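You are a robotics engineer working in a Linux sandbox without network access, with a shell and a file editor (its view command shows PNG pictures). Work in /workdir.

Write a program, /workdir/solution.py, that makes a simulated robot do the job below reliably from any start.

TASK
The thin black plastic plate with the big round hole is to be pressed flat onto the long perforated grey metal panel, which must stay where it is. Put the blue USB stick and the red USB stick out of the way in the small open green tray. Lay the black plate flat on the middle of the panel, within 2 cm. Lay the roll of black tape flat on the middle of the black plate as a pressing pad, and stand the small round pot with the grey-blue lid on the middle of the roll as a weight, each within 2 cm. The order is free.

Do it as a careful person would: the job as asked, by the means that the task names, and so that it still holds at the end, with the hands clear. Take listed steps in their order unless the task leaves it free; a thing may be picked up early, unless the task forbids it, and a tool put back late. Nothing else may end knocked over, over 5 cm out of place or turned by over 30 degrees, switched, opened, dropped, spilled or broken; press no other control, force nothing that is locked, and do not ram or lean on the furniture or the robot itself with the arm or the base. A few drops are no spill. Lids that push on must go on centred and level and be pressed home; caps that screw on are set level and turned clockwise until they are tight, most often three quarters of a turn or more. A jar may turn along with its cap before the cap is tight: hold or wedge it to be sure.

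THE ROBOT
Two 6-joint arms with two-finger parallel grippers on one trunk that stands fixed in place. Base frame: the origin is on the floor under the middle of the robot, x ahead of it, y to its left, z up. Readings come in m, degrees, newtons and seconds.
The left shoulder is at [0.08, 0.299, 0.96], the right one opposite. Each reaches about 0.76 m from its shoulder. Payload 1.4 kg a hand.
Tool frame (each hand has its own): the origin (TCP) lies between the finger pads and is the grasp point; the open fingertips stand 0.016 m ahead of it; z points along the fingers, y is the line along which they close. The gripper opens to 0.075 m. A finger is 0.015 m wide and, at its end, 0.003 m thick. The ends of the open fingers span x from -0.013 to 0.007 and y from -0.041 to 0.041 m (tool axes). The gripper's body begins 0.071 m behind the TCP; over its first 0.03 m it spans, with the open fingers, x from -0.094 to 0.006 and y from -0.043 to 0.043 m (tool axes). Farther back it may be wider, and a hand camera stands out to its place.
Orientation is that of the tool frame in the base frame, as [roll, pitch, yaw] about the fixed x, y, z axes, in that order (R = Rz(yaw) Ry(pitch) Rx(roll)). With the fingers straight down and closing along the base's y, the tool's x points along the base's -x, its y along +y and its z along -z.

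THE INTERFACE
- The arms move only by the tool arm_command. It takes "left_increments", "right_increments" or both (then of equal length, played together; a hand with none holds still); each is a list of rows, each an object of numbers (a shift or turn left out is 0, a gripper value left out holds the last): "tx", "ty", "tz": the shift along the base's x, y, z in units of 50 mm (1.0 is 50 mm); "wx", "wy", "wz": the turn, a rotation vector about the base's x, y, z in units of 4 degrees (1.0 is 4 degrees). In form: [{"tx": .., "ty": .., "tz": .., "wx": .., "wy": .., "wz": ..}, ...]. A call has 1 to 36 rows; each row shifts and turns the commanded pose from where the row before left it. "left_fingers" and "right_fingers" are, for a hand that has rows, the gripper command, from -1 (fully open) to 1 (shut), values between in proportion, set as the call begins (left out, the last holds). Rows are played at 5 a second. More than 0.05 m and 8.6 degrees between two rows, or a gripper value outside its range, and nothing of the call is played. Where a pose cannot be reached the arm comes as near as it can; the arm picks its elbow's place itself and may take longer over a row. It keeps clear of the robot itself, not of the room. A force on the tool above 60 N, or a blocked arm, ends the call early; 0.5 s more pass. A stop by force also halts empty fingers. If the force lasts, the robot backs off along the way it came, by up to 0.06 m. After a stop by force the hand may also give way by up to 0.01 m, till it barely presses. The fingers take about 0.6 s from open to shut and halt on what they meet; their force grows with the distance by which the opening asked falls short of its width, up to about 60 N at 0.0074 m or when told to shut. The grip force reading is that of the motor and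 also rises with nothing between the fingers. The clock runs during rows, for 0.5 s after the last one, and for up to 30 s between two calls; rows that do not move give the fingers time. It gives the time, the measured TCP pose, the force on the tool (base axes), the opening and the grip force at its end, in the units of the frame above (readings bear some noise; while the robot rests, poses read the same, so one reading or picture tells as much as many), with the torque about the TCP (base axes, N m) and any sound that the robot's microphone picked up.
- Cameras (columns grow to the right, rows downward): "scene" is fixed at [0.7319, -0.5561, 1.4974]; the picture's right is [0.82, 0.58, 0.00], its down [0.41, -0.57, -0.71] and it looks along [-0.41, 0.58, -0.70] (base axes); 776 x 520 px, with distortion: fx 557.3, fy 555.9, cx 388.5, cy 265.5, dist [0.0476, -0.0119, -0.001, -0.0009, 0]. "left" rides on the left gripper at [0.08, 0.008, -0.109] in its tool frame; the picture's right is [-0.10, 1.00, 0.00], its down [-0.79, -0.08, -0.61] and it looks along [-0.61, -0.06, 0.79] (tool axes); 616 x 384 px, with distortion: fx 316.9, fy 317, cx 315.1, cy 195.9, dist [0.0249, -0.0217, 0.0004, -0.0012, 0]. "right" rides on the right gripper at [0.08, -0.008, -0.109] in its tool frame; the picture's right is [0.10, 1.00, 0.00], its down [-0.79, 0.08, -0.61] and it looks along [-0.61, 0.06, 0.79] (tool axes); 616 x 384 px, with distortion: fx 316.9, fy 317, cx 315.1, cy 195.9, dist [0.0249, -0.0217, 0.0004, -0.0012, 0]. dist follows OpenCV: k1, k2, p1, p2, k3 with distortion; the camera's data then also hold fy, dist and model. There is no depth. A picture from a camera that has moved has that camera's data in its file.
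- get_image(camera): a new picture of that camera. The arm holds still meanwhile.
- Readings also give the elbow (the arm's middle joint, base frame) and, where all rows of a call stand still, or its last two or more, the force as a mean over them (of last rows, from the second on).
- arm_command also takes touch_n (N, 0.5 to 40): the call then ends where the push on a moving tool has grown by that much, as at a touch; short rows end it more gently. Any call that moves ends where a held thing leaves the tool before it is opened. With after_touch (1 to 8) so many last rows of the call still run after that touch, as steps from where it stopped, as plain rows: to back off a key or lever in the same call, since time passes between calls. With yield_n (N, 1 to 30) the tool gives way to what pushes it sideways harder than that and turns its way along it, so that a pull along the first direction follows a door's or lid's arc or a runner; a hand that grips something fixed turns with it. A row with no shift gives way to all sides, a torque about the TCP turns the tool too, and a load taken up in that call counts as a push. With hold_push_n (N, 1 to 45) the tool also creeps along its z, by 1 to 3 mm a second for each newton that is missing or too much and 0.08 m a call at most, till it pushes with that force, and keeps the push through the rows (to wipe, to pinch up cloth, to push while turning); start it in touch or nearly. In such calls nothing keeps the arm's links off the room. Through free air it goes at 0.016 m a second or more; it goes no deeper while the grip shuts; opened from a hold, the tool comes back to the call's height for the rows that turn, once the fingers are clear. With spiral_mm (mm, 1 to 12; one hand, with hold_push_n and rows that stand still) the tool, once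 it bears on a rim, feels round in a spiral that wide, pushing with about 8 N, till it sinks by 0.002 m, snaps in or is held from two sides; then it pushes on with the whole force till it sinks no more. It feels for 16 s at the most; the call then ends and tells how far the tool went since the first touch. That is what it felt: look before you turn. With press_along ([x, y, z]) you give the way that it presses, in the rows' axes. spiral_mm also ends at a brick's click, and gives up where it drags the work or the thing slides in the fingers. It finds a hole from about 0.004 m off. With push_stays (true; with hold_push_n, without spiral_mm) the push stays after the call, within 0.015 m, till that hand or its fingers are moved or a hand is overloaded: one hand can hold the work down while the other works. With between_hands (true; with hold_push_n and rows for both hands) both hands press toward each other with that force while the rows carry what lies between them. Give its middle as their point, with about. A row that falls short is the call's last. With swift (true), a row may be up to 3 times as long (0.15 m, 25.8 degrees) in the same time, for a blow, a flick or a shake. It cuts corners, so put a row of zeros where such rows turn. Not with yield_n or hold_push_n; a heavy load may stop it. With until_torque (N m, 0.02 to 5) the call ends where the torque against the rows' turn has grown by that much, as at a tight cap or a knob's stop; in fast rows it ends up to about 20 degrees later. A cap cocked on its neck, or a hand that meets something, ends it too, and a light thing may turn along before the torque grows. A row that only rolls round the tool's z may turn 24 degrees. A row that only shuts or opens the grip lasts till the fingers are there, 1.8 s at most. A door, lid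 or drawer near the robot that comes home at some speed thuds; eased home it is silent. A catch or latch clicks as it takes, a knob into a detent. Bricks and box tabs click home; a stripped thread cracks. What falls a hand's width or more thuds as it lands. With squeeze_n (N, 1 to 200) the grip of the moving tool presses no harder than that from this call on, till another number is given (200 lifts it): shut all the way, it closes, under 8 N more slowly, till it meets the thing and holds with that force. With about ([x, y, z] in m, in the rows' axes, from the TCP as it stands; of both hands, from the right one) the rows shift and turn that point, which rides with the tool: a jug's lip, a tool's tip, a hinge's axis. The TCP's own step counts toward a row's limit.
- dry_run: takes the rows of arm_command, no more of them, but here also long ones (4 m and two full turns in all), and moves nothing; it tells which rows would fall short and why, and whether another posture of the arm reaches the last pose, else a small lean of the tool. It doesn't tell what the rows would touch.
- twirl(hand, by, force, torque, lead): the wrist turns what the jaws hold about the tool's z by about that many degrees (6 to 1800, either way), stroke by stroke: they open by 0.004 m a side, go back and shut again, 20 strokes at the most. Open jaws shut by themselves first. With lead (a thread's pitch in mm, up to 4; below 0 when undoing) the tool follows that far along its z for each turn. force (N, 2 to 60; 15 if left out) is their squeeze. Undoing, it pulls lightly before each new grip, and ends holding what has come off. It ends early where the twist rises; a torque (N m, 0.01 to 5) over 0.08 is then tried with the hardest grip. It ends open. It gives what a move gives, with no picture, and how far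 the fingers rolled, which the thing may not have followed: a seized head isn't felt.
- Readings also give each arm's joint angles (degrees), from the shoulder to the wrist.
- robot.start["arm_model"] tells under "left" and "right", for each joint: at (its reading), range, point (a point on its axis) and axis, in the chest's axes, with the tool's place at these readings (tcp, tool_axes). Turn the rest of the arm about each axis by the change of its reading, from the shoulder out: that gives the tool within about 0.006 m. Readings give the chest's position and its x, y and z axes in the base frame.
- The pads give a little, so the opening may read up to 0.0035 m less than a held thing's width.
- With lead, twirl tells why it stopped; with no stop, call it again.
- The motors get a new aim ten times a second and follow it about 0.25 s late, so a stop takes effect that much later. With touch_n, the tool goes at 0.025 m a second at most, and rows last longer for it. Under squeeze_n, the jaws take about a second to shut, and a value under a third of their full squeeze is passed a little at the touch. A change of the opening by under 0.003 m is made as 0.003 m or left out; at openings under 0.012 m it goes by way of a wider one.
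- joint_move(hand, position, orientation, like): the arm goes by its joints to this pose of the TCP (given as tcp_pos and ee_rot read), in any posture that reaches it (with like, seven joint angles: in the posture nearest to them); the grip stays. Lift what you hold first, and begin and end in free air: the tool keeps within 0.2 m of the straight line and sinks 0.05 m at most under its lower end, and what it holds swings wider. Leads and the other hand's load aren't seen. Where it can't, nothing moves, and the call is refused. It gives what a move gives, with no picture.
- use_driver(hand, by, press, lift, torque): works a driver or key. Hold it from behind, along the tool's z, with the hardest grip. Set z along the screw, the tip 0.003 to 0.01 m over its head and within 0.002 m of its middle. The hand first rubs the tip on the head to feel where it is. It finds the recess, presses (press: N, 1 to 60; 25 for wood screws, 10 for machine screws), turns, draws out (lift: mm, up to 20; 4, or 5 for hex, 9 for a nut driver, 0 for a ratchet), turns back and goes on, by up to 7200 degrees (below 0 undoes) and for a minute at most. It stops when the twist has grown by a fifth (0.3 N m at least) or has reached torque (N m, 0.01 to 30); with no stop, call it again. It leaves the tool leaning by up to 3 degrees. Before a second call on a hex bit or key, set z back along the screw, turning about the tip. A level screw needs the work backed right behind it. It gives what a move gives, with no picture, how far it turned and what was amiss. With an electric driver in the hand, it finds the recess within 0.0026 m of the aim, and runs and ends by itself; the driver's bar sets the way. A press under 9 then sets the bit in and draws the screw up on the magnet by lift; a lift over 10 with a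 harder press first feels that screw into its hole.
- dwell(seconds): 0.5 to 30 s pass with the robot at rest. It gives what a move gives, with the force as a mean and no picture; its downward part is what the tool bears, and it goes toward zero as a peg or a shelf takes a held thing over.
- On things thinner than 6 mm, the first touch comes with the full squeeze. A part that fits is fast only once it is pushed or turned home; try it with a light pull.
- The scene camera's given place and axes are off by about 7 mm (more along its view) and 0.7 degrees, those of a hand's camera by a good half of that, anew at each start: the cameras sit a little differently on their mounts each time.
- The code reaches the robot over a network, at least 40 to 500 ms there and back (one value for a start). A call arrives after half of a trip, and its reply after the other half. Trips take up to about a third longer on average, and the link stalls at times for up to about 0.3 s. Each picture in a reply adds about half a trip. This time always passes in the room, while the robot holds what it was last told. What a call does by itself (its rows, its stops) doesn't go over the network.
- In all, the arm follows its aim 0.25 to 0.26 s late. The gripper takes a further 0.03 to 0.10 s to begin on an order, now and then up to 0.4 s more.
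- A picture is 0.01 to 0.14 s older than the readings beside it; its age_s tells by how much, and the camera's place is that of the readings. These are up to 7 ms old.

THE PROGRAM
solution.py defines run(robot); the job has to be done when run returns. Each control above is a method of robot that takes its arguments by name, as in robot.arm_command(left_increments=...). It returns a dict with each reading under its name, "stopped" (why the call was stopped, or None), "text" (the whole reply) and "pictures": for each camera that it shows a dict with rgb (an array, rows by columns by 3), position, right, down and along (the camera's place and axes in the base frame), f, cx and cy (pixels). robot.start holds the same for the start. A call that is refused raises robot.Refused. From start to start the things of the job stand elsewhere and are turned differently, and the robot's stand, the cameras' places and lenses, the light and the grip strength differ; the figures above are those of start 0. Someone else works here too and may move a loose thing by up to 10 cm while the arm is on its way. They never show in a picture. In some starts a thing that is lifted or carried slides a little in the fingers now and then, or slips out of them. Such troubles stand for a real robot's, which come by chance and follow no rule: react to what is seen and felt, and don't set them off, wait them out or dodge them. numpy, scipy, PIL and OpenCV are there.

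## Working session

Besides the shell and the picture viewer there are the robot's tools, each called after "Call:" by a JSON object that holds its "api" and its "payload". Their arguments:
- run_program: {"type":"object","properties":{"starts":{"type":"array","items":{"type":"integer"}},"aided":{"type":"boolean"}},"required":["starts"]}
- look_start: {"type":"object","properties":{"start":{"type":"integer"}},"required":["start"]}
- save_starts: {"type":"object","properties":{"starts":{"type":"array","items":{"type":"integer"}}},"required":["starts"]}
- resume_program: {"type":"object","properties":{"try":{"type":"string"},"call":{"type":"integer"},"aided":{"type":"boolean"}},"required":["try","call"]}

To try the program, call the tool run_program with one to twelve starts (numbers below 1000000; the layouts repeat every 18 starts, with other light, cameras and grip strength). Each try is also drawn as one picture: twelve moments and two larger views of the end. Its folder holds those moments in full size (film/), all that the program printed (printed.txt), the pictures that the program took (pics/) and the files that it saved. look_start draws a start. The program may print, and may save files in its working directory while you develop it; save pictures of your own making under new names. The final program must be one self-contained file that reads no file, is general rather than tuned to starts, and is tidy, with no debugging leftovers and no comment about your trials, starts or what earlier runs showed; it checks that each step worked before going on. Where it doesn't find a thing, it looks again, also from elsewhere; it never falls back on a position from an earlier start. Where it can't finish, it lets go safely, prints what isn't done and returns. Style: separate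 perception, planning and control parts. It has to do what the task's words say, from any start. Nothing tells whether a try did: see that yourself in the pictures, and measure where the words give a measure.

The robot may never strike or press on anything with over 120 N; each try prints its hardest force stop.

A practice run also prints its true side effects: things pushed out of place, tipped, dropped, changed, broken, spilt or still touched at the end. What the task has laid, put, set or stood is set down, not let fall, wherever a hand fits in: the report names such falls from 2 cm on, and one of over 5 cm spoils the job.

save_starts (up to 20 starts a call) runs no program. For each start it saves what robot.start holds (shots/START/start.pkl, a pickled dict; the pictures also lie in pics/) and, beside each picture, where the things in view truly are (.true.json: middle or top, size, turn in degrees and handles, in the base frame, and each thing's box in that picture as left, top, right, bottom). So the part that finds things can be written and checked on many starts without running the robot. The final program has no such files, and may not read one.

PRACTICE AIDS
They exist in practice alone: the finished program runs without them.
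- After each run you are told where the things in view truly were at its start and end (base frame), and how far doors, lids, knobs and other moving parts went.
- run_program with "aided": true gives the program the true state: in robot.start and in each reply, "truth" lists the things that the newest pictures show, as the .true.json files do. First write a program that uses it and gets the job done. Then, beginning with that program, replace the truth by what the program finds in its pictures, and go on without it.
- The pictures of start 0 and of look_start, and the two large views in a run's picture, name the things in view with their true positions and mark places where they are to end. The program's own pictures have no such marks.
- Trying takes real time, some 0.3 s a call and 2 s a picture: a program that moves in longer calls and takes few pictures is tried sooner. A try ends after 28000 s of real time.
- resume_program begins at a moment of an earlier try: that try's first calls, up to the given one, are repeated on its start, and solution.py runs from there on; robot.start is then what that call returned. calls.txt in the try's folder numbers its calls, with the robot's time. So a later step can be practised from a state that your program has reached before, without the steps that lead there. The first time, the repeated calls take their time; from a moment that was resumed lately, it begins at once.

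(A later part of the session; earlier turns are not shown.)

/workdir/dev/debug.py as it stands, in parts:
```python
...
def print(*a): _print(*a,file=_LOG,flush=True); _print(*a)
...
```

Call:
{"api": "run_program", "payload": {"starts": [129,130,131,132,133,134,135,136,137,138,139,140]}}

```text
start 129: the program ran to its end; ended at 406 s after 202 calls; force stops 0; side effects: none; picture: runs/023_start129/film.png
truly, at the start (base frame, m): usb stick middle [0.528, 0.144, 0.734], turned 90.0 degrees; green sorting tray top [0.666, 0.38, 0.729], turned 108.0 degrees; usb stick middle [0.437, 0.185, 0.734], turned 89.0 degrees; black fan cover middle [0.479, 0.326, 0.73], turned 89.0 degrees; keyboard backing plate middle [0.459, 0.034, 0.729], turned 89.0 degrees; insulating tape middle [0.486, -0.188, 0.737], turned -129.0 degrees; thermal paste pot middle [0.462, -0.336, 0.741], turned 89.0 degrees; broken white clip middle [0.452, -0.09, 0.731], turned 100.0 degrees; paste spreader middle [0.43, 0.475, 0.731], turned 164.0 degrees; paste pot lid middle [0.462, -0.336, 0.754], turned 89.0 degrees; green sorting tray middle [0.666, 0.38, 0.743], turned 108.0 degrees; white connector middle [0.659, -0.309, 0.926], turned 130.0 degrees; black brush middle [0.433, 0.585, 0.735], turned 171.0 degrees; alcohol spray trigger middle [0.611, 0.593, 0.908], turned to -0.0 degrees (shut 0.0, open 20.0)
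truly, at the end (base frame, m): usb stick middle [0.662, 0.372, 0.736], turned 157.0 degrees; green sorting tray top [0.664, 0.377, 0.729], turned 109.0 degrees; usb stick middle [0.656, 0.404, 0.736], turned 177.0 degrees; black fan cover middle [0.466, 0.029, 0.732], turned 89.0 degrees; keyboard backing plate middle [0.459, 0.034, 0.729], turned 89.0 degrees; insulating tape middle [0.465, 0.03, 0.743], turned -39.0 degrees; thermal paste pot middle [0.464, 0.031, 0.766], turned 129.0 degrees; paste spreader middle [0.43, 0.475, 0.731], turned 164.0 degrees; white connector middle [0.659, -0.309, 0.926], turned 130.0 degrees; black brush middle [0.433, 0.585, 0.735], turned 171.0 degrees; power jack lead middle [0.69, -0.395, 0.924]; paste pot lid middle [0.464, 0.031, 0.779], turned 129.0 degrees; alcohol spray trigger middle [0.611, 0.593, 0.908], turned to -0.0 degrees (shut 0.0, open 20.0); power jack middle [0.713, -0.483, 0.908], turned 120.0 degrees
truly, parts that move: alcohol spray trigger turns from 0 (shut) to 20 (open) degrees: -0 at the start, -0 to -0 on the way, -0 at the end; laptop lid turns from 0 (shut) to 125 (open) degrees: -0 at the start, -0 to -0 on the way, -0 at the end; top middle drawer unit drawer slides from 0 (shut) to 455 (open) mm: 0 at the start, 0 to 0 on the way, 0 at the end; spray bottle trigger turns from 0 (shut) to 20 (open) degrees: -0 at the start, -0 to -0 on the way, -0 at the end
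The red USB stick is in its place.
The blue USB stick is in its place.
The black plate is in its place.
The tape roll is in its place.
The pot is in its place.
The job is done.

start 130: the program ran to its end; ended at 433 s after 234 calls; force stops 0; side effects: none; picture: runs/023_start130/film.png
truly, at the start (base frame, m): usb stick middle [0.545, 0.184, 0.73], turned 94.0 degrees; green sorting tray top [0.595, 0.37, 0.725], turned 4.0 degrees; usb stick middle [0.451, 0.217, 0.73], turned 94.0 degrees; black fan cover middle [0.412, 0.329, 0.725], turned 94.0 degrees; keyboard backing plate middle [0.486, 0.068, 0.724], turned 94.0 degrees; insulating tape middle [0.436, -0.188, 0.733], turned -43.0 degrees; thermal paste pot middle [0.52, -0.3, 0.736], turned 94.0 degrees; paste spreader middle [0.419, 0.505, 0.726], turned 169.0 degrees; green sorting tray middle [0.595, 0.37, 0.738], turned 4.0 degrees; paste pot lid middle [0.52, -0.3, 0.75], turned 94.0 degrees
truly, at the end (base frame, m): usb stick middle [0.608, 0.368, 0.732], turned -146.0 degrees; green sorting tray top [0.595, 0.37, 0.725], turned 4.0 degrees; usb stick middle [0.576, 0.369, 0.732], turned -126.0 degrees; black fan cover middle [0.491, 0.065, 0.727], turned 94.0 degrees; keyboard backing plate middle [0.487, 0.068, 0.724], turned 94.0 degrees; insulating tape middle [0.491, 0.065, 0.739], turned -30.0 degrees; thermal paste pot middle [0.496, 0.065, 0.761], turned 63.0 degrees; paste spreader middle [0.419, 0.505, 0.726], turned 169.0 degrees; paste pot lid middle [0.496, 0.065, 0.775], turned 63.0 degrees; green sorting tray middle [0.595, 0.37, 0.738], turned 4.0 degrees; black brush middle [0.412, 0.615, 0.73], turned 176.0 degrees; alcohol spray trigger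 middle [0.589, 0.638, 0.904], turned to -0.0 degrees (shut 0.0, open 20.0)
truly, parts that move: laptop lid turns from 0 (shut) to 125 (open) degrees: -0 at the start, -0 to -0 on the way, -0 at the end; top middle drawer unit drawer slides from 0 (shut) to 455 (open) mm: 0 at the start, 0 to 0 on the way, 0 at the end; alcohol spray trigger turns from 0 (shut) to 20 (open) degrees: -0 at the start, -0 to -0 on the way, -0 at the end; middle middle drawer unit drawer slides from 0 (shut) to 455 (open) mm: 0 at the start, 0 to 0 on the way, 0 at the end; spray bottle trigger turns from 0 (shut) to 20 (open) degrees: -0 at the start, -0 to -0 on the way, -0 at the end
The red USB stick is in its place.
The blue USB stick is in its place.
The black plate is in its place.
The tape roll is in its place.
The pot is not yet in its place.
The pot is in its place.
The job is done.

start 131: the program ran to its end; ended at 359 s after 204 calls; force stops 0; side effects: none; picture: runs/023_start131/film.png
truly, at the start (base frame, m): usb stick middle [0.526, 0.167, 0.723], turned 89.0 degrees; green sorting tray top [0.525, 0.346, 0.718], turned -100.0 degrees; usb stick middle [0.436, 0.209, 0.723], turned 88.0 degrees; black fan cover middle [0.375, 0.349, 0.719], turned 88.0 degrees; keyboard backing plate middle [0.455, 0.058, 0.718], turned 88.0 degrees; insulating tape middle [0.385, -0.199, 0.726], turned -123.0 degrees; thermal paste pot middle [0.451, -0.311, 0.73], turned 88.0 degrees; broken white clip middle [0.445, -0.066, 0.72], turned 99.0 degrees; green sorting tray middle [0.525, 0.346, 0.732], turned -100.0 degrees; paste spreader middle [0.435, 0.499, 0.72], turned 163.0 degrees; paste pot lid middle [0.451, -0.311, 0.743], turned 88.0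 degrees
truly, at the end (base frame, m): usb stick middle [0.522, 0.357, 0.725], turned -148.0 degrees; green sorting tray top [0.525, 0.346, 0.718], turned -100.0 degrees; usb stick middle [0.519, 0.329, 0.725], turned -155.0 degrees; black fan cover middle [0.455, 0.056, 0.721], turned 88.0 degrees; keyboard backing plate middle [0.455, 0.058, 0.718], turned 88.0 degrees; insulating tape middle [0.458, 0.057, 0.732], turned -135.0 degrees; thermal paste pot middle [0.462, 0.06, 0.755], turned 117.0 degrees; paste spreader middle [0.435, 0.499, 0.72], turned 163.0 degrees; green sorting tray middle [0.525, 0.346, 0.732], turned -100.0 degrees; white connector middle [0.677, -0.3, 0.915], turned 157.0 degrees; paste pot lid middle [0.462, 0.06, 0.768], turned 117.0 degrees; broken white clip middle [0.445, -0.066, 0.72], turned 99.0 degrees; power jack lead middle [0.711, -0.378, 0.913]
truly, parts that move: laptop lid turns from 0 (shut) to 125 (open) degrees: -0 at the start, -0 to -0 on the way, -0 at the end; top middle drawer unit drawer slides from 0 (shut) to 455 (open) mm: 0 at the start, 0 to 0 on the way, 0 at the end; alcohol spray trigger turns from 0 (shut) to 20 (open) degrees: -0 at the start, -0 to -0 on the way, -0 at the end; middle middle drawer unit drawer slides from 0 (shut) to 455 (open) mm: 0 at the start, 0 to 0 on the way, 0 at the end
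The red USB stick is in its place.
A step failed: the blue USB stick is no longer under the hand.
The blue USB stick is in its place.
The black plate is in its place.
The tape roll is in its place.
The pot is in its place.
The job is done.

start 132: the program ran to its end; ended at 479 s after 257 calls; force stops 0; side effects: none; picture: runs/023_start132/film.png
truly, at the start (base frame, m): usb stick middle [0.579, 0.185, 0.727], turned 94.0 degrees; green sorting tray top [0.63, 0.411, 0.722], turned -4.0 degrees; usb stick middle [0.485, 0.219, 0.727], turned 94.0 degrees; black fan cover middle [0.41, 0.309, 0.723], turned 94.0 degrees; keyboard backing plate middle [0.518, 0.07, 0.722], turned 94.0 degrees; insulating tape middle [0.584, -0.207, 0.73], turned -59.0 degrees; thermal paste pot middle [0.549, -0.298, 0.734], turned 94.0 degrees
truly, at the end (base frame, m): usb stick middle [0.643, 0.408, 0.729], turned -159.0 degrees; green sorting tray top [0.63, 0.411, 0.722], turned -4.0 degrees; usb stick middle [0.611, 0.414, 0.729], turned -134.0 degrees; black fan cover middle [0.527, 0.067, 0.725], turned 94.0 degrees; keyboard backing plate middle [0.522, 0.067, 0.722], turned 93.0 degrees; insulating tape middle [0.527, 0.069, 0.736], turned -45.0 degrees; thermal paste pot middle [0.524, 0.071, 0.759], turned 143.0 degrees; paste spreader middle [0.457, 0.508, 0.724], turned 169.0 degrees; paste pot lid middle [0.524, 0.071, 0.772], turned 143.0 degrees; green sorting tray middle [0.63, 0.411, 0.736], turned -4.0 degrees
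truly, parts that move: top middle drawer unit drawer slides from 0 (shut) to 455 (open) mm: 0 at the start, 0 to 0 on the way, 0 at the end; laptop lid turns from 0 (shut) to 125 (open) degrees: -0 at the start, -0 to -0 on the way, -0 at the end; alcohol spray trigger turns from 0 (shut) to 20 (open) degrees: -0 at the start, -0 to -0 on the way, -0 at the end; middle middle drawer unit drawer slides from 0 (shut) to 455 (open) mm: 0 at the start, 0 to 0 on the way, 0 at the end; bench scale tare button slides from 0 (shut) to 2 (open) mm: -0 at the start, -0 to -0 on the way, -0 at the end; spray bottle trigger turns from 0 (shut) to 20 (open) degrees: -0 at the start, -0 to -0 on the way, -0 at the end
The red USB stick is in its place.
The blue USB stick is in its place.
A step failed: the left arm was stopped: stopped in row 6 (left hand): the held thing left the tool; the commanded pose is now the measured one.
A step failed: the left arm was stopped: stopped in row 14 (left hand): the held thing left the tool; the commanded pose is now the measured one.
The black plate is in its place.
The tape roll is in its place.
The pot is in its place.
The job is done.

start 133: the program ran to its end; ended at 360 s after 202 calls; force stops 0; side effects: none; picture: runs/023_start133/film.png
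truly, at the start (base frame, m): usb stick middle [0.566, 0.195, 0.723], turned 93.0 degrees; green sorting tray top [0.636, 0.43, 0.718], turned -54.0 degrees; usb stick middle [0.473, 0.23, 0.724], turned 93.0 degrees; black fan cover middle [0.481, 0.365, 0.719], turned 93.0 degrees; keyboard backing plate middle [0.504, 0.081, 0.718], turned 93.0 degrees; insulating tape middle [0.579, -0.131, 0.727], turned -4.0 degrees; thermal paste pot middle [0.53, -0.288, 0.73], turned 93.0 degrees; broken white clip middle [0.505, -0.043, 0.721], turned 103.0 degrees; paste spreader middle [0.447, 0.519, 0.72], turned 168.0 degrees; green sorting tray middle [0.636, 0.43, 0.732], turned -54.0 degrees; paste pot lid middle [0.53, -0.288, 0.744], turned 93.0 degrees; black brush middle [0.443, 0.629, 0.724], turned 175.0 degrees
truly, at the end (base frame, m): usb stick middle [0.644, 0.42, 0.726], turned 172.0 degrees; green sorting tray top [0.639, 0.428, 0.718], turned -54.0 degrees; usb stick middle [0.627, 0.447, 0.726], turned -178.0 degrees; black fan cover middle [0.503, 0.077, 0.721], turned 93.0 degrees; keyboard backing plate middle [0.504, 0.081, 0.718], turned 93.0 degrees; insulating tape middle [0.505, 0.08, 0.733], turned 39.0 degrees; thermal paste pot middle [0.501, 0.078, 0.755], turned 142.0 degrees; paste spreader middle [0.447, 0.519, 0.72], turned 168.0 degrees; paste pot lid middle [0.501, 0.078, 0.769], turned 142.0 degrees; black brush middle [0.443, 0.629, 0.724], turned 175.0 degrees; green sorting tray middle [0.639, 0.428, 0.732], turned -54.0 degrees
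truly, parts that move: laptop lid turns from 0 (shut) to 125 (open) degrees: -0 at the start, -0 to -0 on the way, -0 at the end; top middle drawer unit drawer slides from 0 (shut) to 455 (open) mm: 0 at the start, 0 to 0 on the way, 0 at the end; spray bottle trigger turns from 0 (shut) to 20 (open) degrees: -0 at the start, -0 to -0 on the way, -0 at the end; alcohol spray trigger turns from 0 (shut) to 20 (open) degrees: -0 at the start, -0 to -0 on the way, -0 at the end
The red USB stick is in its place.
The blue USB stick is in its place.
The black plate is in its place.
The tape roll is in its place.
The pot is in its place.
The job is done.

start 134: the program ran to its end; ended at 441 s after 217 calls; force stops 0; side effects: none; picture: runs/023_start134/film.png
truly, at the start (base frame, m): usb stick middle [0.564, 0.195, 0.72], turned 93.0 degrees; green sorting tray top [0.649, 0.48, 0.715], turned 154.0 degrees; usb stick middle [0.472, 0.231, 0.72], turned 93.0 degrees; black fan cover middle [0.462, 0.42, 0.715], turned 93.0 degrees; keyboard backing plate middle [0.502, 0.081, 0.714], turned 93.0 degrees; insulating tape middle [0.474, -0.169, 0.723], turned 68.0 degrees; thermal paste pot middle [0.525, -0.288, 0.726], turned 93.0 degrees; paste pot lid middle [0.525, -0.288, 0.74], turned 93.0 degrees; paste spreader middle [0.449, 0.52, 0.716], turned 168.0 degrees
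truly, at the end (base frame, m): usb stick middle [0.66, 0.466, 0.722], turned -176.0 degrees; green sorting tray top [0.649, 0.477, 0.715], turned 152.0 degrees; usb stick middle [0.631, 0.488, 0.722], turned -151.0 degrees; black fan cover middle [0.506, 0.081, 0.717], turned 93.0 degrees; keyboard backing plate middle [0.504, 0.083, 0.714], turned 93.0 degrees; insulating tape middle [0.501, 0.079, 0.729], turned 108.0 degrees; thermal paste pot middle [0.5, 0.078, 0.751], turned 152.0 degrees; paste spreader middle [0.449, 0.52, 0.716], turned 168.0 degrees; paste pot lid middle [0.5, 0.078, 0.765], turned 152.0 degrees; black brush middle [0.445, 0.63, 0.72], turned 175.0 degrees
truly, parts that move: top middle drawer unit drawer slides from 0 (shut) to 455 (open) mm: 0 at the start, 0 to 0 on the way, 0 at the end; laptop lid turns from 0 (shut) to 125 (open) degrees: -0 at the start, -0 to -0 on the way, -0 at the end; alcohol spray trigger turns from 0 (shut) to 20 (open) degrees: -0 at the start, -0 to -0 on the way, -0 at the end; middle middle drawer unit drawer slides from 0 (shut) to 455 (open) mm: 0 at the start, 0 to 0 on the way, 0 at the end; bench scale tare button slides from 0 (shut) to 2 (open) mm: -0 at the start, -0 to -0 on the way, -0 at the end; spray bottle trigger turns from 0 (shut) to 20 (open) degrees: -0 at the start, -0 to -0 on the way, -0 at the end
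The red USB stick is in its place.
The blue USB stick is in its place.
A step failed: the black plate is no longer under the hand.
The black plate is in its place.
The tape roll is in its place.
The pot is in its place.
The job is done.

start 135: the program ran to its end; ended at 352 s after 188 calls; force stops 0; side effects: none; picture: runs/023_start135/film.png
truly, at the start (base frame, m): usb stick middle [0.571, 0.084, 0.725], turned 88.0 degrees; green sorting tray top [0.652, 0.349, 0.721], turned 22.0 degrees; usb stick middle [0.482, 0.128, 0.726], turned 87.0 degrees; black fan cover middle [0.475, 0.287, 0.721], turned 87.0 degrees; keyboard backing plate middle [0.498, -0.023, 0.72], turned 87.0 degrees; insulating tape middle [0.538, -0.294, 0.729], turned 157.0 degrees; thermal paste pot middle [0.489, -0.393, 0.732], turned 87.0 degrees; broken white clip middle [0.487, -0.147, 0.723], turned 98.0 degrees; paste spreader middle [0.485, 0.418, 0.722], turned 162.0 degrees; green sorting tray middle [0.652, 0.349, 0.734], turned 22.0 degrees; paste pot lid middle [0.489, -0.393, 0.746], turned 87.0 degrees; black brush middle [0.491, 0.528, 0.726], turned 169.0 degrees
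truly, at the end (base frame, m): usb stick middle [0.653, 0.361, 0.728], turned 169.0 degrees; green sorting tray top [0.651, 0.349, 0.721], turned 22.0 degrees; usb stick middle [0.633, 0.344, 0.728], turned 155.0 degrees; black fan cover middle [0.506, -0.026, 0.723], turned 87.0 degrees; keyboard backing plate middle [0.498, -0.023, 0.72], turned 87.0 degrees; insulating tape middle [0.513, -0.026, 0.735], turned 150.0 degrees; thermal paste pot middle [0.519, -0.023, 0.757], turned 88.0 degrees; paste spreader middle [0.485, 0.418, 0.722], turned 162.0 degrees; black brush middle [0.491, 0.528, 0.726], turned 169.0 degrees; alcohol spray trigger middle [0.669, 0.53, 0.899], turned to -0.0 degrees (shut 0.0, open 20.0); paste pot lid middle [0.519, -0.023, 0.771], turned 88.0 degrees; green sorting tray middle [0.651, 0.349, 0.734], turned 22.0 degrees; white connector middle [0.74, -0.386, 0.917], turned 166.0 degrees
truly, parts that move: laptop lid turns from 0 (shut) to 125 (open) degrees: -0 at the start, -0 to -0 on the way, -0 at the end; top middle drawer unit drawer slides from 0 (shut) to 455 (open) mm: 0 at the start, 0 to 0 on the way, 0 at the end; middle middle drawer unit drawer slides from 0 (shut) to 455 (open) mm: 0 at the start, 0 to 0 on the way, 0 at the end; alcohol spray trigger turns from 0 (shut) to 20 (open) degrees: -0 at the start, -0 to -0 on the way, -0 at the end; spray bottle trigger turns from 0 (shut) to 20 (open) degrees: -0 at the start, -0 to -0 on the way, -0 at the end
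The red USB stick is in its place.
The blue USB stick is in its place.
The black plate is in its place.
The tape roll is in its place.
The pot is in its place.
The job is done.

start 136: the program ran to its end; ended at 364 s after 222 calls; force stops 0; side effects: none; picture: runs/023_start136/film.png
truly, at the start (base frame, m): usb stick middle [0.511, 0.194, 0.73], turned 96.0 degrees; green sorting tray top [0.522, 0.382, 0.725], turned -5.0 degrees; usb stick middle [0.416, 0.224, 0.73], turned 96.0 degrees; black fan cover middle [0.344, 0.396, 0.725], turned 96.0 degrees; keyboard backing plate middle [0.455, 0.077, 0.724], turned 96.0 degrees; insulating tape middle [0.408, -0.154, 0.733], turned 15.0 degrees; thermal paste pot middle [0.5, -0.29, 0.736], turned 96.0 degrees; broken white clip middle [0.462, -0.047, 0.727], turned 106.0 degrees; paste spreader middle [0.376, 0.512, 0.726], turned 171.0 degrees; green sorting tray middle [0.522, 0.382, 0.738], turned -5.0 degrees; paste pot lid middle [0.5, -0.29, 0.75], turned 96.0 degrees
truly, at the end (base frame, m): usb stick middle [0.539, 0.375, 0.732], turned -156.0 degrees; green sorting tray top [0.522, 0.382, 0.725], turned -5.0 degrees; usb stick middle [0.505, 0.386, 0.732], turned -135.0 degrees; black fan cover middle [0.455, 0.075, 0.727], turned 97.0 degrees; keyboard backing plate middle [0.455, 0.077, 0.724], turned 96.0 degrees; insulating tape middle [0.456, 0.077, 0.739], turned 42.0 degrees; thermal paste pot middle [0.46, 0.08, 0.761], turned 114.0 degrees; paste spreader middle [0.376, 0.512, 0.726], turned 171.0 degrees; green sorting tray middle [0.522, 0.382, 0.738], turned -5.0 degrees; paste pot lid middle [0.46, 0.08, 0.775], turned 114.0 degrees; black brush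 middle [0.366, 0.621, 0.73], turned 178.0 degrees
truly, parts that move: top middle drawer unit drawer slides from 0 (shut) to 455 (open) mm: 0 at the start, 0 to 0 on the way, 0 at the end; laptop lid turns from 0 (shut) to 125 (open) degrees: -0 at the start, -0 to -0 on the way, -0 at the end; alcohol spray trigger turns from 0 (shut) to 20 (open) degrees: -0 at the start, -0 to -0 on the way, -0 at the end; bench scale tare button slides from 0 (shut) to 2 (open) mm: -0 at the start, -0 to -0 on the way, -0 at the end
The red USB stick is in its place.
A step failed: the left arm was stopped: stopped in row 7 (left hand): the held thing left the tool; the commanded pose is now the measured one.
The blue USB stick is in its place.
The black plate is in its place.
The tape roll is in its place.
The pot is in its place.
The job is done.

start 137: the program ran to its end; ended at 405 s after 241 calls; force stops 0; side effects: none; picture: runs/023_start137/film.png
truly, at the start (base frame, m): usb stick middle [0.497, 0.231, 0.732], turned 94.0 degrees; green sorting tray top [0.529, 0.42, 0.727], turned -173.0 degrees; usb stick middle [0.404, 0.265, 0.732], turned 94.0 degrees; black fan cover middle [0.321, 0.402, 0.728], turned 94.0 degrees; keyboard backing plate middle [0.438, 0.116, 0.727], turned 94.0 degrees; insulating tape middle [0.478, -0.127, 0.735], turned -133.0 degrees; thermal paste pot middle [0.47, -0.252, 0.739], turned 94.0 degrees; broken white clip middle [0.441, -0.008, 0.729], turned 104.0 degrees; paste spreader middle [0.374, 0.553, 0.729], turned 169.0 degrees; green sorting tray middle [0.529, 0.42, 0.741], turned -173.0 degrees; paste pot lid middle [0.47, -0.252, 0.752], turned 94.0 degrees; black brush middle [0.367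, 0.663, 0.733], turned 176.0 degrees; alcohol spray trigger middle [0.544, 0.686, 0.906], turned to -0.0 degrees (shut 0.0, open 20.0)
truly, at the end (base frame, m): usb stick middle [0.547, 0.418, 0.734], turned -143.0 degrees; green sorting tray top [0.53, 0.42, 0.727], turned -173.0 degrees; usb stick middle [0.511, 0.418, 0.734], turned -123.0 degrees; black fan cover middle [0.44, 0.113, 0.73], turned 94.0 degrees; keyboard backing plate middle [0.438, 0.116, 0.727], turned 94.0 degrees; insulating tape middle [0.44, 0.112, 0.741], turned -120.0 degrees; thermal paste pot middle [0.445, 0.112, 0.764], turned 114.0 degrees; paste pot lid middle [0.445, 0.112, 0.777], turned 114.0 degrees; paste spreader middle [0.374, 0.553, 0.729], turned 169.0 degrees; green sorting tray middle [0.53, 0.42, 0.741], turned -173.0 degrees; white connector middle [0.685, -0.225, 0.924], turned 170.0 degrees; black brush middle [0.367, 0.663, 0.733], turned 176.0 degrees; alcohol spray trigger middle [0.544, 0.686, 0.906], turned to -0.0 degrees (shut 0.0, open 20.0); power jack lead middle [0.733, -0.293, 0.922]; broken white clip middle [0.441, -0.008, 0.729], turned 104.0 degrees
truly, parts that move: alcohol spray trigger turns from 0 (shut) to 20 (open) degrees: -0 at the start, -0 to -0 on the way, -0 at the end; laptop lid turns from 0 (shut) to 125 (open) degrees: -0 at the start, -0 to -0 on the way, -0 at the end; top middle drawer unit drawer slides from 0 (shut) to 455 (open) mm: 0 at the start, 0 to 0 on the way, 0 at the end; bench scale tare button slides from 0 (shut) to 2 (open) mm: -0 at the start, -0 to -0 on the way, -0 at the end
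The red USB stick is in its place.
The blue USB stick is in its place.
A step failed: the black plate is no longer under the hand.
The black plate is in its place.
The tape roll is in its place.
The pot is not yet in its place.
The pot is in its place.
The job is done.

start 138: the program ran to its end; ended at 485 s after 230 calls; force stops 0; side effects: none; picture: runs/023_start138/film.png
truly, at the start (base frame, m): usb stick middle [0.532, 0.122, 0.728], turned 84.0 degrees; green sorting tray top [0.664, 0.326, 0.723], turned -157.0 degrees; usb stick middle [0.445, 0.171, 0.728], turned 84.0 degrees; black fan cover middle [0.53, 0.276, 0.724], turned 84.0 degrees; keyboard backing plate middle [0.452, 0.019, 0.723], turned 84.0 degrees; insulating tape middle [0.373, -0.211, 0.731], turned -78.0 degrees; thermal paste pot middle [0.419, -0.349, 0.735], turned 84.0 degrees; broken white clip middle [0.433, -0.103, 0.725], turned 94.0 degrees; paste pot lid middle [0.419, -0.349, 0.748], turned 84.0 degrees; white connector middle [0.618, -0.348, 0.92], turned 140.0 degrees; paste spreader middle [0.467, 0.461, 0.725], turned 159.0 degrees
truly, at the end (base frame, m): usb stick middle [0.66, 0.339, 0.73], turned -160.0 degrees; green sorting tray top [0.662, 0.327, 0.723], turned -159.0 degrees; usb stick middle [0.655, 0.31, 0.73], turned 5.0 degrees; black fan cover middle [0.455, 0.015, 0.726], turned 84.0 degrees; keyboard backing plate middle [0.453, 0.019, 0.723], turned 84.0 degrees; insulating tape middle [0.456, 0.015, 0.737], turned 5.0 degrees; thermal paste pot middle [0.46, 0.016, 0.76], turned 113.0 degrees; white connector middle [0.618, -0.348, 0.92], turned 140.0 degrees; paste spreader middle [0.467, 0.461, 0.725],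 turned 159.0 degrees; power jack lead middle [0.651, -0.432, 0.918]; black brush middle [0.48, 0.57, 0.729], turned 166.0 degrees; power jack middle [0.654, -0.52, 0.902], turned 99.0 degrees; paste pot lid middle [0.46, 0.016, 0.773], turned 113.0 degrees; alcohol spray trigger middle [0.658, 0.561, 0.902], turned to -0.0 degrees (shut 0.0, open 20.0); purple lid middle [0.66, -0.566, 0.891], turned 80.0 degrees; green sorting tray middle [0.662, 0.327, 0.737], turned -159.0 degrees
truly, parts that move: laptop lid turns from 0 (shut) to 125 (open) degrees: -0 at the start, -0 to -0 on the way, -0 at the end; top middle drawer unit drawer slides from 0 (shut) to 455 (open) mm: 0 at the start, 0 to 0 on the way, 0 at the end; alcohol spray trigger turns from 0 (shut) to 20 (open) degrees: -0 at the start, -0 to -0 on the way, -0 at the end
The red USB stick is in its place.
The blue USB stick is in its place.
A step failed: the black plate is no longer under the hand.
The black plate is in its place.
The tape roll is in its place.
The pot is in its place.
The job is done.

start 139: the program ran to its end; ended at 347 s after 199 calls; force stops 0; side effects: none; picture: runs/023_start139/film.png
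truly, at the start (base frame, m): usb stick middle [0.55, 0.107, 0.718], turned 87.0 degrees; green sorting tray top [0.604, 0.389, 0.713], turned -142.0 degrees; usb stick middle [0.461, 0.152, 0.718], turned 87.0 degrees; black fan cover middle [0.454, 0.274, 0.713], turned 87.0 degrees; keyboard backing plate middle [0.477, 0.0, 0.712], turned 87.0 degrees; insulating tape middle [0.427, -0.24, 0.721], turned 97.0 degrees; thermal paste pot middle [0.463, -0.369, 0.724], turned 87.0 degrees; broken white clip middle [0.464, -0.123, 0.715], turned 97.0 degrees; paste spreader middle [0.467, 0.442, 0.714], turned 162.0 degrees; paste pot lid middle [0.463, -0.369, 0.738], turned 87.0 degrees; green sorting tray middle [0.604, 0.389, 0.726], turned -142.0 degrees; white connector middle [0.667, -0.369, 0.91], turned -178.0 degrees; black brush middle [0.474, 0.552, 0.718], turned 169.0 degrees
truly, at the end (base frame, m): usb stick middle [0.605, 0.404, 0.72], turned -175.0 degrees; green sorting tray top [0.603, 0.391, 0.713], turned -143.0 degrees; usb stick middle [0.588, 0.381, 0.72], turned 165.0 degrees; black fan cover middle [0.478, -0.004, 0.715], turned 87.0 degrees; keyboard backing plate middle [0.477, 0.0, 0.712], turned 87.0 degrees; insulating tape middle [0.481, -0.001, 0.727], turned 103.0 degrees; thermal paste pot middle [0.485, 0.004, 0.749], turned 117.0 degrees; paste spreader middle [0.467, 0.442, 0.714], turned 162.0 degrees; white connector middle [0.667, -0.369, 0.91], turned -178.0 degrees; black brush middle [0.474, 0.552, 0.718], turned 169.0 degrees; green sorting tray middle [0.603, 0.391, 0.726], turned -143.0 degrees; alcohol spray trigger middle [0.652, 0.552, 0.892], turned to -0.0 degrees (shut 0.0, open 20.0); power jack lead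 middle [0.709, -0.438, 0.908]; paste pot lid middle [0.485, 0.004, 0.763], turned 117.0 degrees
truly, parts that move: top middle drawer unit drawer slides from 0 (shut) to 455 (open) mm: 0 at the start, 0 to 0 on the way, 0 at the end; laptop lid turns from 0 (shut) to 125 (open) degrees: -0 at the start, -0 to -0 on the way, -0 at the end; alcohol spray trigger turns from 0 (shut) to 20 (open) degrees: -0 at the start, -0 to -0 on the way, -0 at the end; spray bottle trigger turns from 0 (shut) to 20 (open) degrees: -0 at the start, -0 to -0 on the way, -0 at the end; bench scale tare button slides from 0 (shut) to 2 (open) mm: -0 at the start, -0 to -0 on the way, -0 at the end
The red USB stick is in its place.
The blue USB stick is in its place.
The black plate is in its place.
The tape roll is in its place.
The pot is in its place.
The job is done.

start 140: the program ran to its end; ended at 676 s after 404 calls; force stops 0; side effects: none; picture: runs/023_start140/film.png
truly, at the start (base frame, m): usb stick middle [0.509, 0.22, 0.729], turned 92.0 degrees; green sorting tray top [0.583, 0.376, 0.724], turned 8.0 degrees; usb stick middle [0.416, 0.256, 0.73], turned 92.0 degrees; black fan cover middle [0.341, 0.41, 0.725], turned 92.0 degrees; keyboard backing plate middle [0.446, 0.107, 0.724], turned 92.0 degrees; insulating tape middle [0.51, -0.16, 0.733], turned 37.0 degrees; thermal paste pot middle [0.467, -0.262, 0.736], turned 92.0 degrees; paste spreader middle [0.395, 0.545, 0.726], turned 167.0 degrees; green sorting tray middle [0.583, 0.376, 0.738], turned 8.0 degrees; black brush middle [0.392, 0.655, 0.73], turned 174.0 degrees; alcohol spray trigger middle [0.569, 0.672, 0.903], turned to -0.0 degrees (shut 0.0, open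 20.0); paste pot lid middle [0.467, -0.262, 0.75], turned 92.0 degrees; alcohol spray middle [0.6, 0.674, 0.835], turned 2.0 degrees
truly, at the end (base frame, m): usb stick middle [0.599, 0.373, 0.732], turned -142.0 degrees; green sorting tray top [0.583, 0.376, 0.724], turned 8.0 degrees; usb stick middle [0.563, 0.374, 0.732], turned -122.0 degrees; black fan cover middle [0.463, 0.098, 0.727], turned 91.0 degrees; keyboard backing plate middle [0.453, 0.104, 0.724], turned 91.0 degrees; insulating tape middle [0.454, 0.104, 0.739], turned 125.0 degrees; thermal paste pot middle [0.455, 0.102, 0.761], turned 132.0 degrees; paste pot lid middle [0.455, 0.102, 0.775], turned 132.0 degrees; paste spreader middle [0.395, 0.545, 0.726], turned 167.0 degrees; green sorting tray middle [0.583, 0.376, 0.738], turned 8.0 degrees; broken white clip middle [0.448, -0.02, 0.727], turned 101.0 degrees; black brush middle [0.392, 0.655, 0.73], turned 174.0 degrees; alcohol spray trigger middle [0.569, 0.672, 0.903], turned to -0.0 degrees (shut 0.0, open 20.0)
truly, parts that move: alcohol spray trigger turns from 0 (shut) to 20 (open) degrees: -0 at the start, -0 to -0 on the way, -0 at the end; laptop lid turns from 0 (shut) to 125 (open) degrees: -0 at the start, -0 to -0 on the way, -0 at the end; top middle drawer unit drawer slides from 0 (shut) to 455 (open) mm: 0 at the start, 0 to 0 on the way, 0 at the end; bench scale tare button slides from 0 (shut) to 2 (open) mm: -0 at the start, -0 to -0 on the way, -0 at the end; middle middle drawer unit drawer slides from 0 (shut) to 455 (open) mm: 0 at the start, 0 to 0 on the way, 0 at the end
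The red USB stick is in its place.
The blue USB stick is in its place.
The black plate is in its place.
A step failed: the right arm was stopped: stopped in row 3 (right hand): the held thing left the tool; the commanded pose is now the measured one.
A step failed: the right arm was stopped: stopped in row 12 (right hand): the held thing left the tool; the commanded pose is now the measured one.
The tape roll is not yet in its place.
The tape roll is not yet in its place.
A step failed: the fingers did not come down beside the black plate.
A step failed: the black plate is no longer under the hand.
A step failed: the fingers did not come down beside the black plate.
The black plate is in its place.
A step failed: the left arm was stopped: stopped in row 3 (left hand): the held thing left the tool; the commanded pose is now the measured one.
The tape roll is in its place.
The pot is in its place.
The job is done.
```

```bash
cd /workdir; md5sum solution.py dev/sol.py; wc -l solution.py; python -c "import ast;ast.parse(open('solution.py').read());print('ok')"; grep -n -i -E "open\(|imwrite|pickle|truth|debug|start [0-9]|trial" solution.py; ls runs | tail -14
```

```text
c2855a30abc29855fffd914f948e9cef  solution.py
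c2855a30abc29855fffd914f948e9cef  dev/sol.py
1741 solution.py
ok
022_start117
022_start43
023_start129
023_start130
023_start131
023_start132
023_start133
023_start134
023_start135
023_start136
023_start137
023_start138
023_start139
023_start140
```

View /workdir/runs/023_start140/film.png

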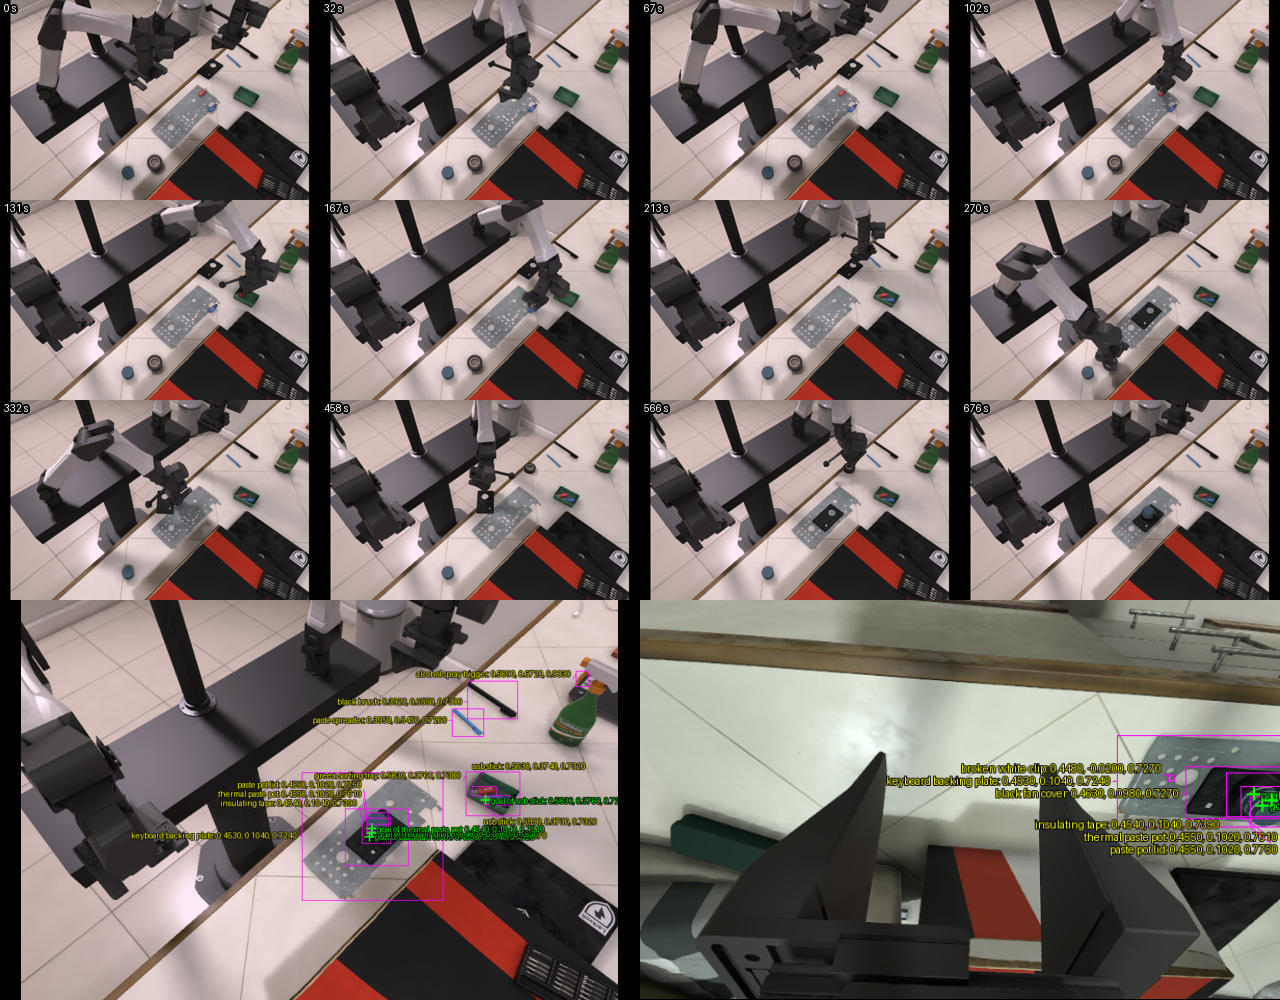

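```bash
cd /workdir; for s in 129 130 131 132 133 134 135 136 137 138 139 140; do echo "== $s"; cat runs/023_start$s/printed.txt | cut -c1-220; done; ls runs/023_start140
```

```text
== 129
The red USB stick is in its place.
The blue USB stick is in its place.
The black plate is in its place.
The tape roll is in its place.
The pot is in its place.
The job is done.
== 130
The red USB stick is in its place.
The blue USB stick is in its place.
The black plate is in its place.
The tape roll is in its place.
The pot is not yet in its place.
The pot is in its place.
The job is done.
== 131
The red USB stick is in its place.
A step failed: the blue USB stick is no longer under the hand.
The blue USB stick is in its place.
The black plate is in its place.
The tape roll is in its place.
The pot is in its place.
The job is done.
== 132
The red USB stick is in its place.
The blue USB stick is in its place.
A step failed: the left arm was stopped: stopped in row 6 (left hand): the held thing left the tool; the commanded pose is now the measured one.
A step failed: the left arm was stopped: stopped in row 14 (left hand): the held thing left the tool; the commanded pose is now the measured one.
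The black plate is in its place.
The tape roll is in its place.
The pot is in its place.
The job is done.
== 133
The red USB stick is in its place.
The blue USB stick is in its place.
The black plate is in its place.
The tape roll is in its place.
The pot is in its place.
The job is done.
== 134
The red USB stick is in its place.
The blue USB stick is in its place.
A step failed: the black plate is no longer under the hand.
The black plate is in its place.
The tape roll is in its place.
The pot is in its place.
The job is done.
== 135
The red USB stick is in its place.
The blue USB stick is in its place.
The black plate is in its place.
The tape roll is in its place.
The pot is in its place.
The job is done.
== 136
The red USB stick is in its place.
A step failed: the left arm was stopped: stopped in row 7 (left hand): the held thing left the tool; the commanded pose is now the measured one.
The blue USB stick is in its place.
The black plate is in its place.
The tape roll is in its place.
The pot is in its place.
The job is done.
== 137
The red USB stick is in its place.
The blue USB stick is in its place.
A step failed: the black plate is no longer under the hand.
The black plate is in its place.
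The tape roll is in its place.
The pot is not yet in its place.
The pot is in its place.
The job is done.
== 138
The red USB stick is in its place.
The blue USB stick is in its place.
A step failed: the black plate is no longer under the hand.
The black plate is in its place.
The tape roll is in its place.
The pot is in its place.
The job is done.
== 139
The red USB stick is in its place.
The blue USB stick is in its place.
The black plate is in its place.
The tape roll is in its place.
The pot is in its place.
The job is done.
== 140
The red USB stick is in its place.
The blue USB stick is in its place.
The black plate is in its place.
A step failed: the right arm was stopped: stopped in row 3 (right hand): the held thing left the tool; the commanded pose is now the measured one.
A step failed: the right arm was stopped: stopped in row 12 (right hand): the held thing left the tool; the commanded pose is now the measured one.
The tape roll is not yet in its place.
The tape roll is not yet in its place.
A step failed: the fingers did not come down beside the black plate.
A step failed: the black plate is no longer under the hand.
A step failed: the fingers did not come down beside the black plate.
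The black plate is in its place.
A step failed: the left arm was stopped: stopped in row 3 (left hand): the held thing left the tool; the commanded pose is now the measured one.
The tape roll is in its place.
The pot is in its place.
The job is done.
calls.txt
film
film.png
pics
printed.txt
solution.py
```

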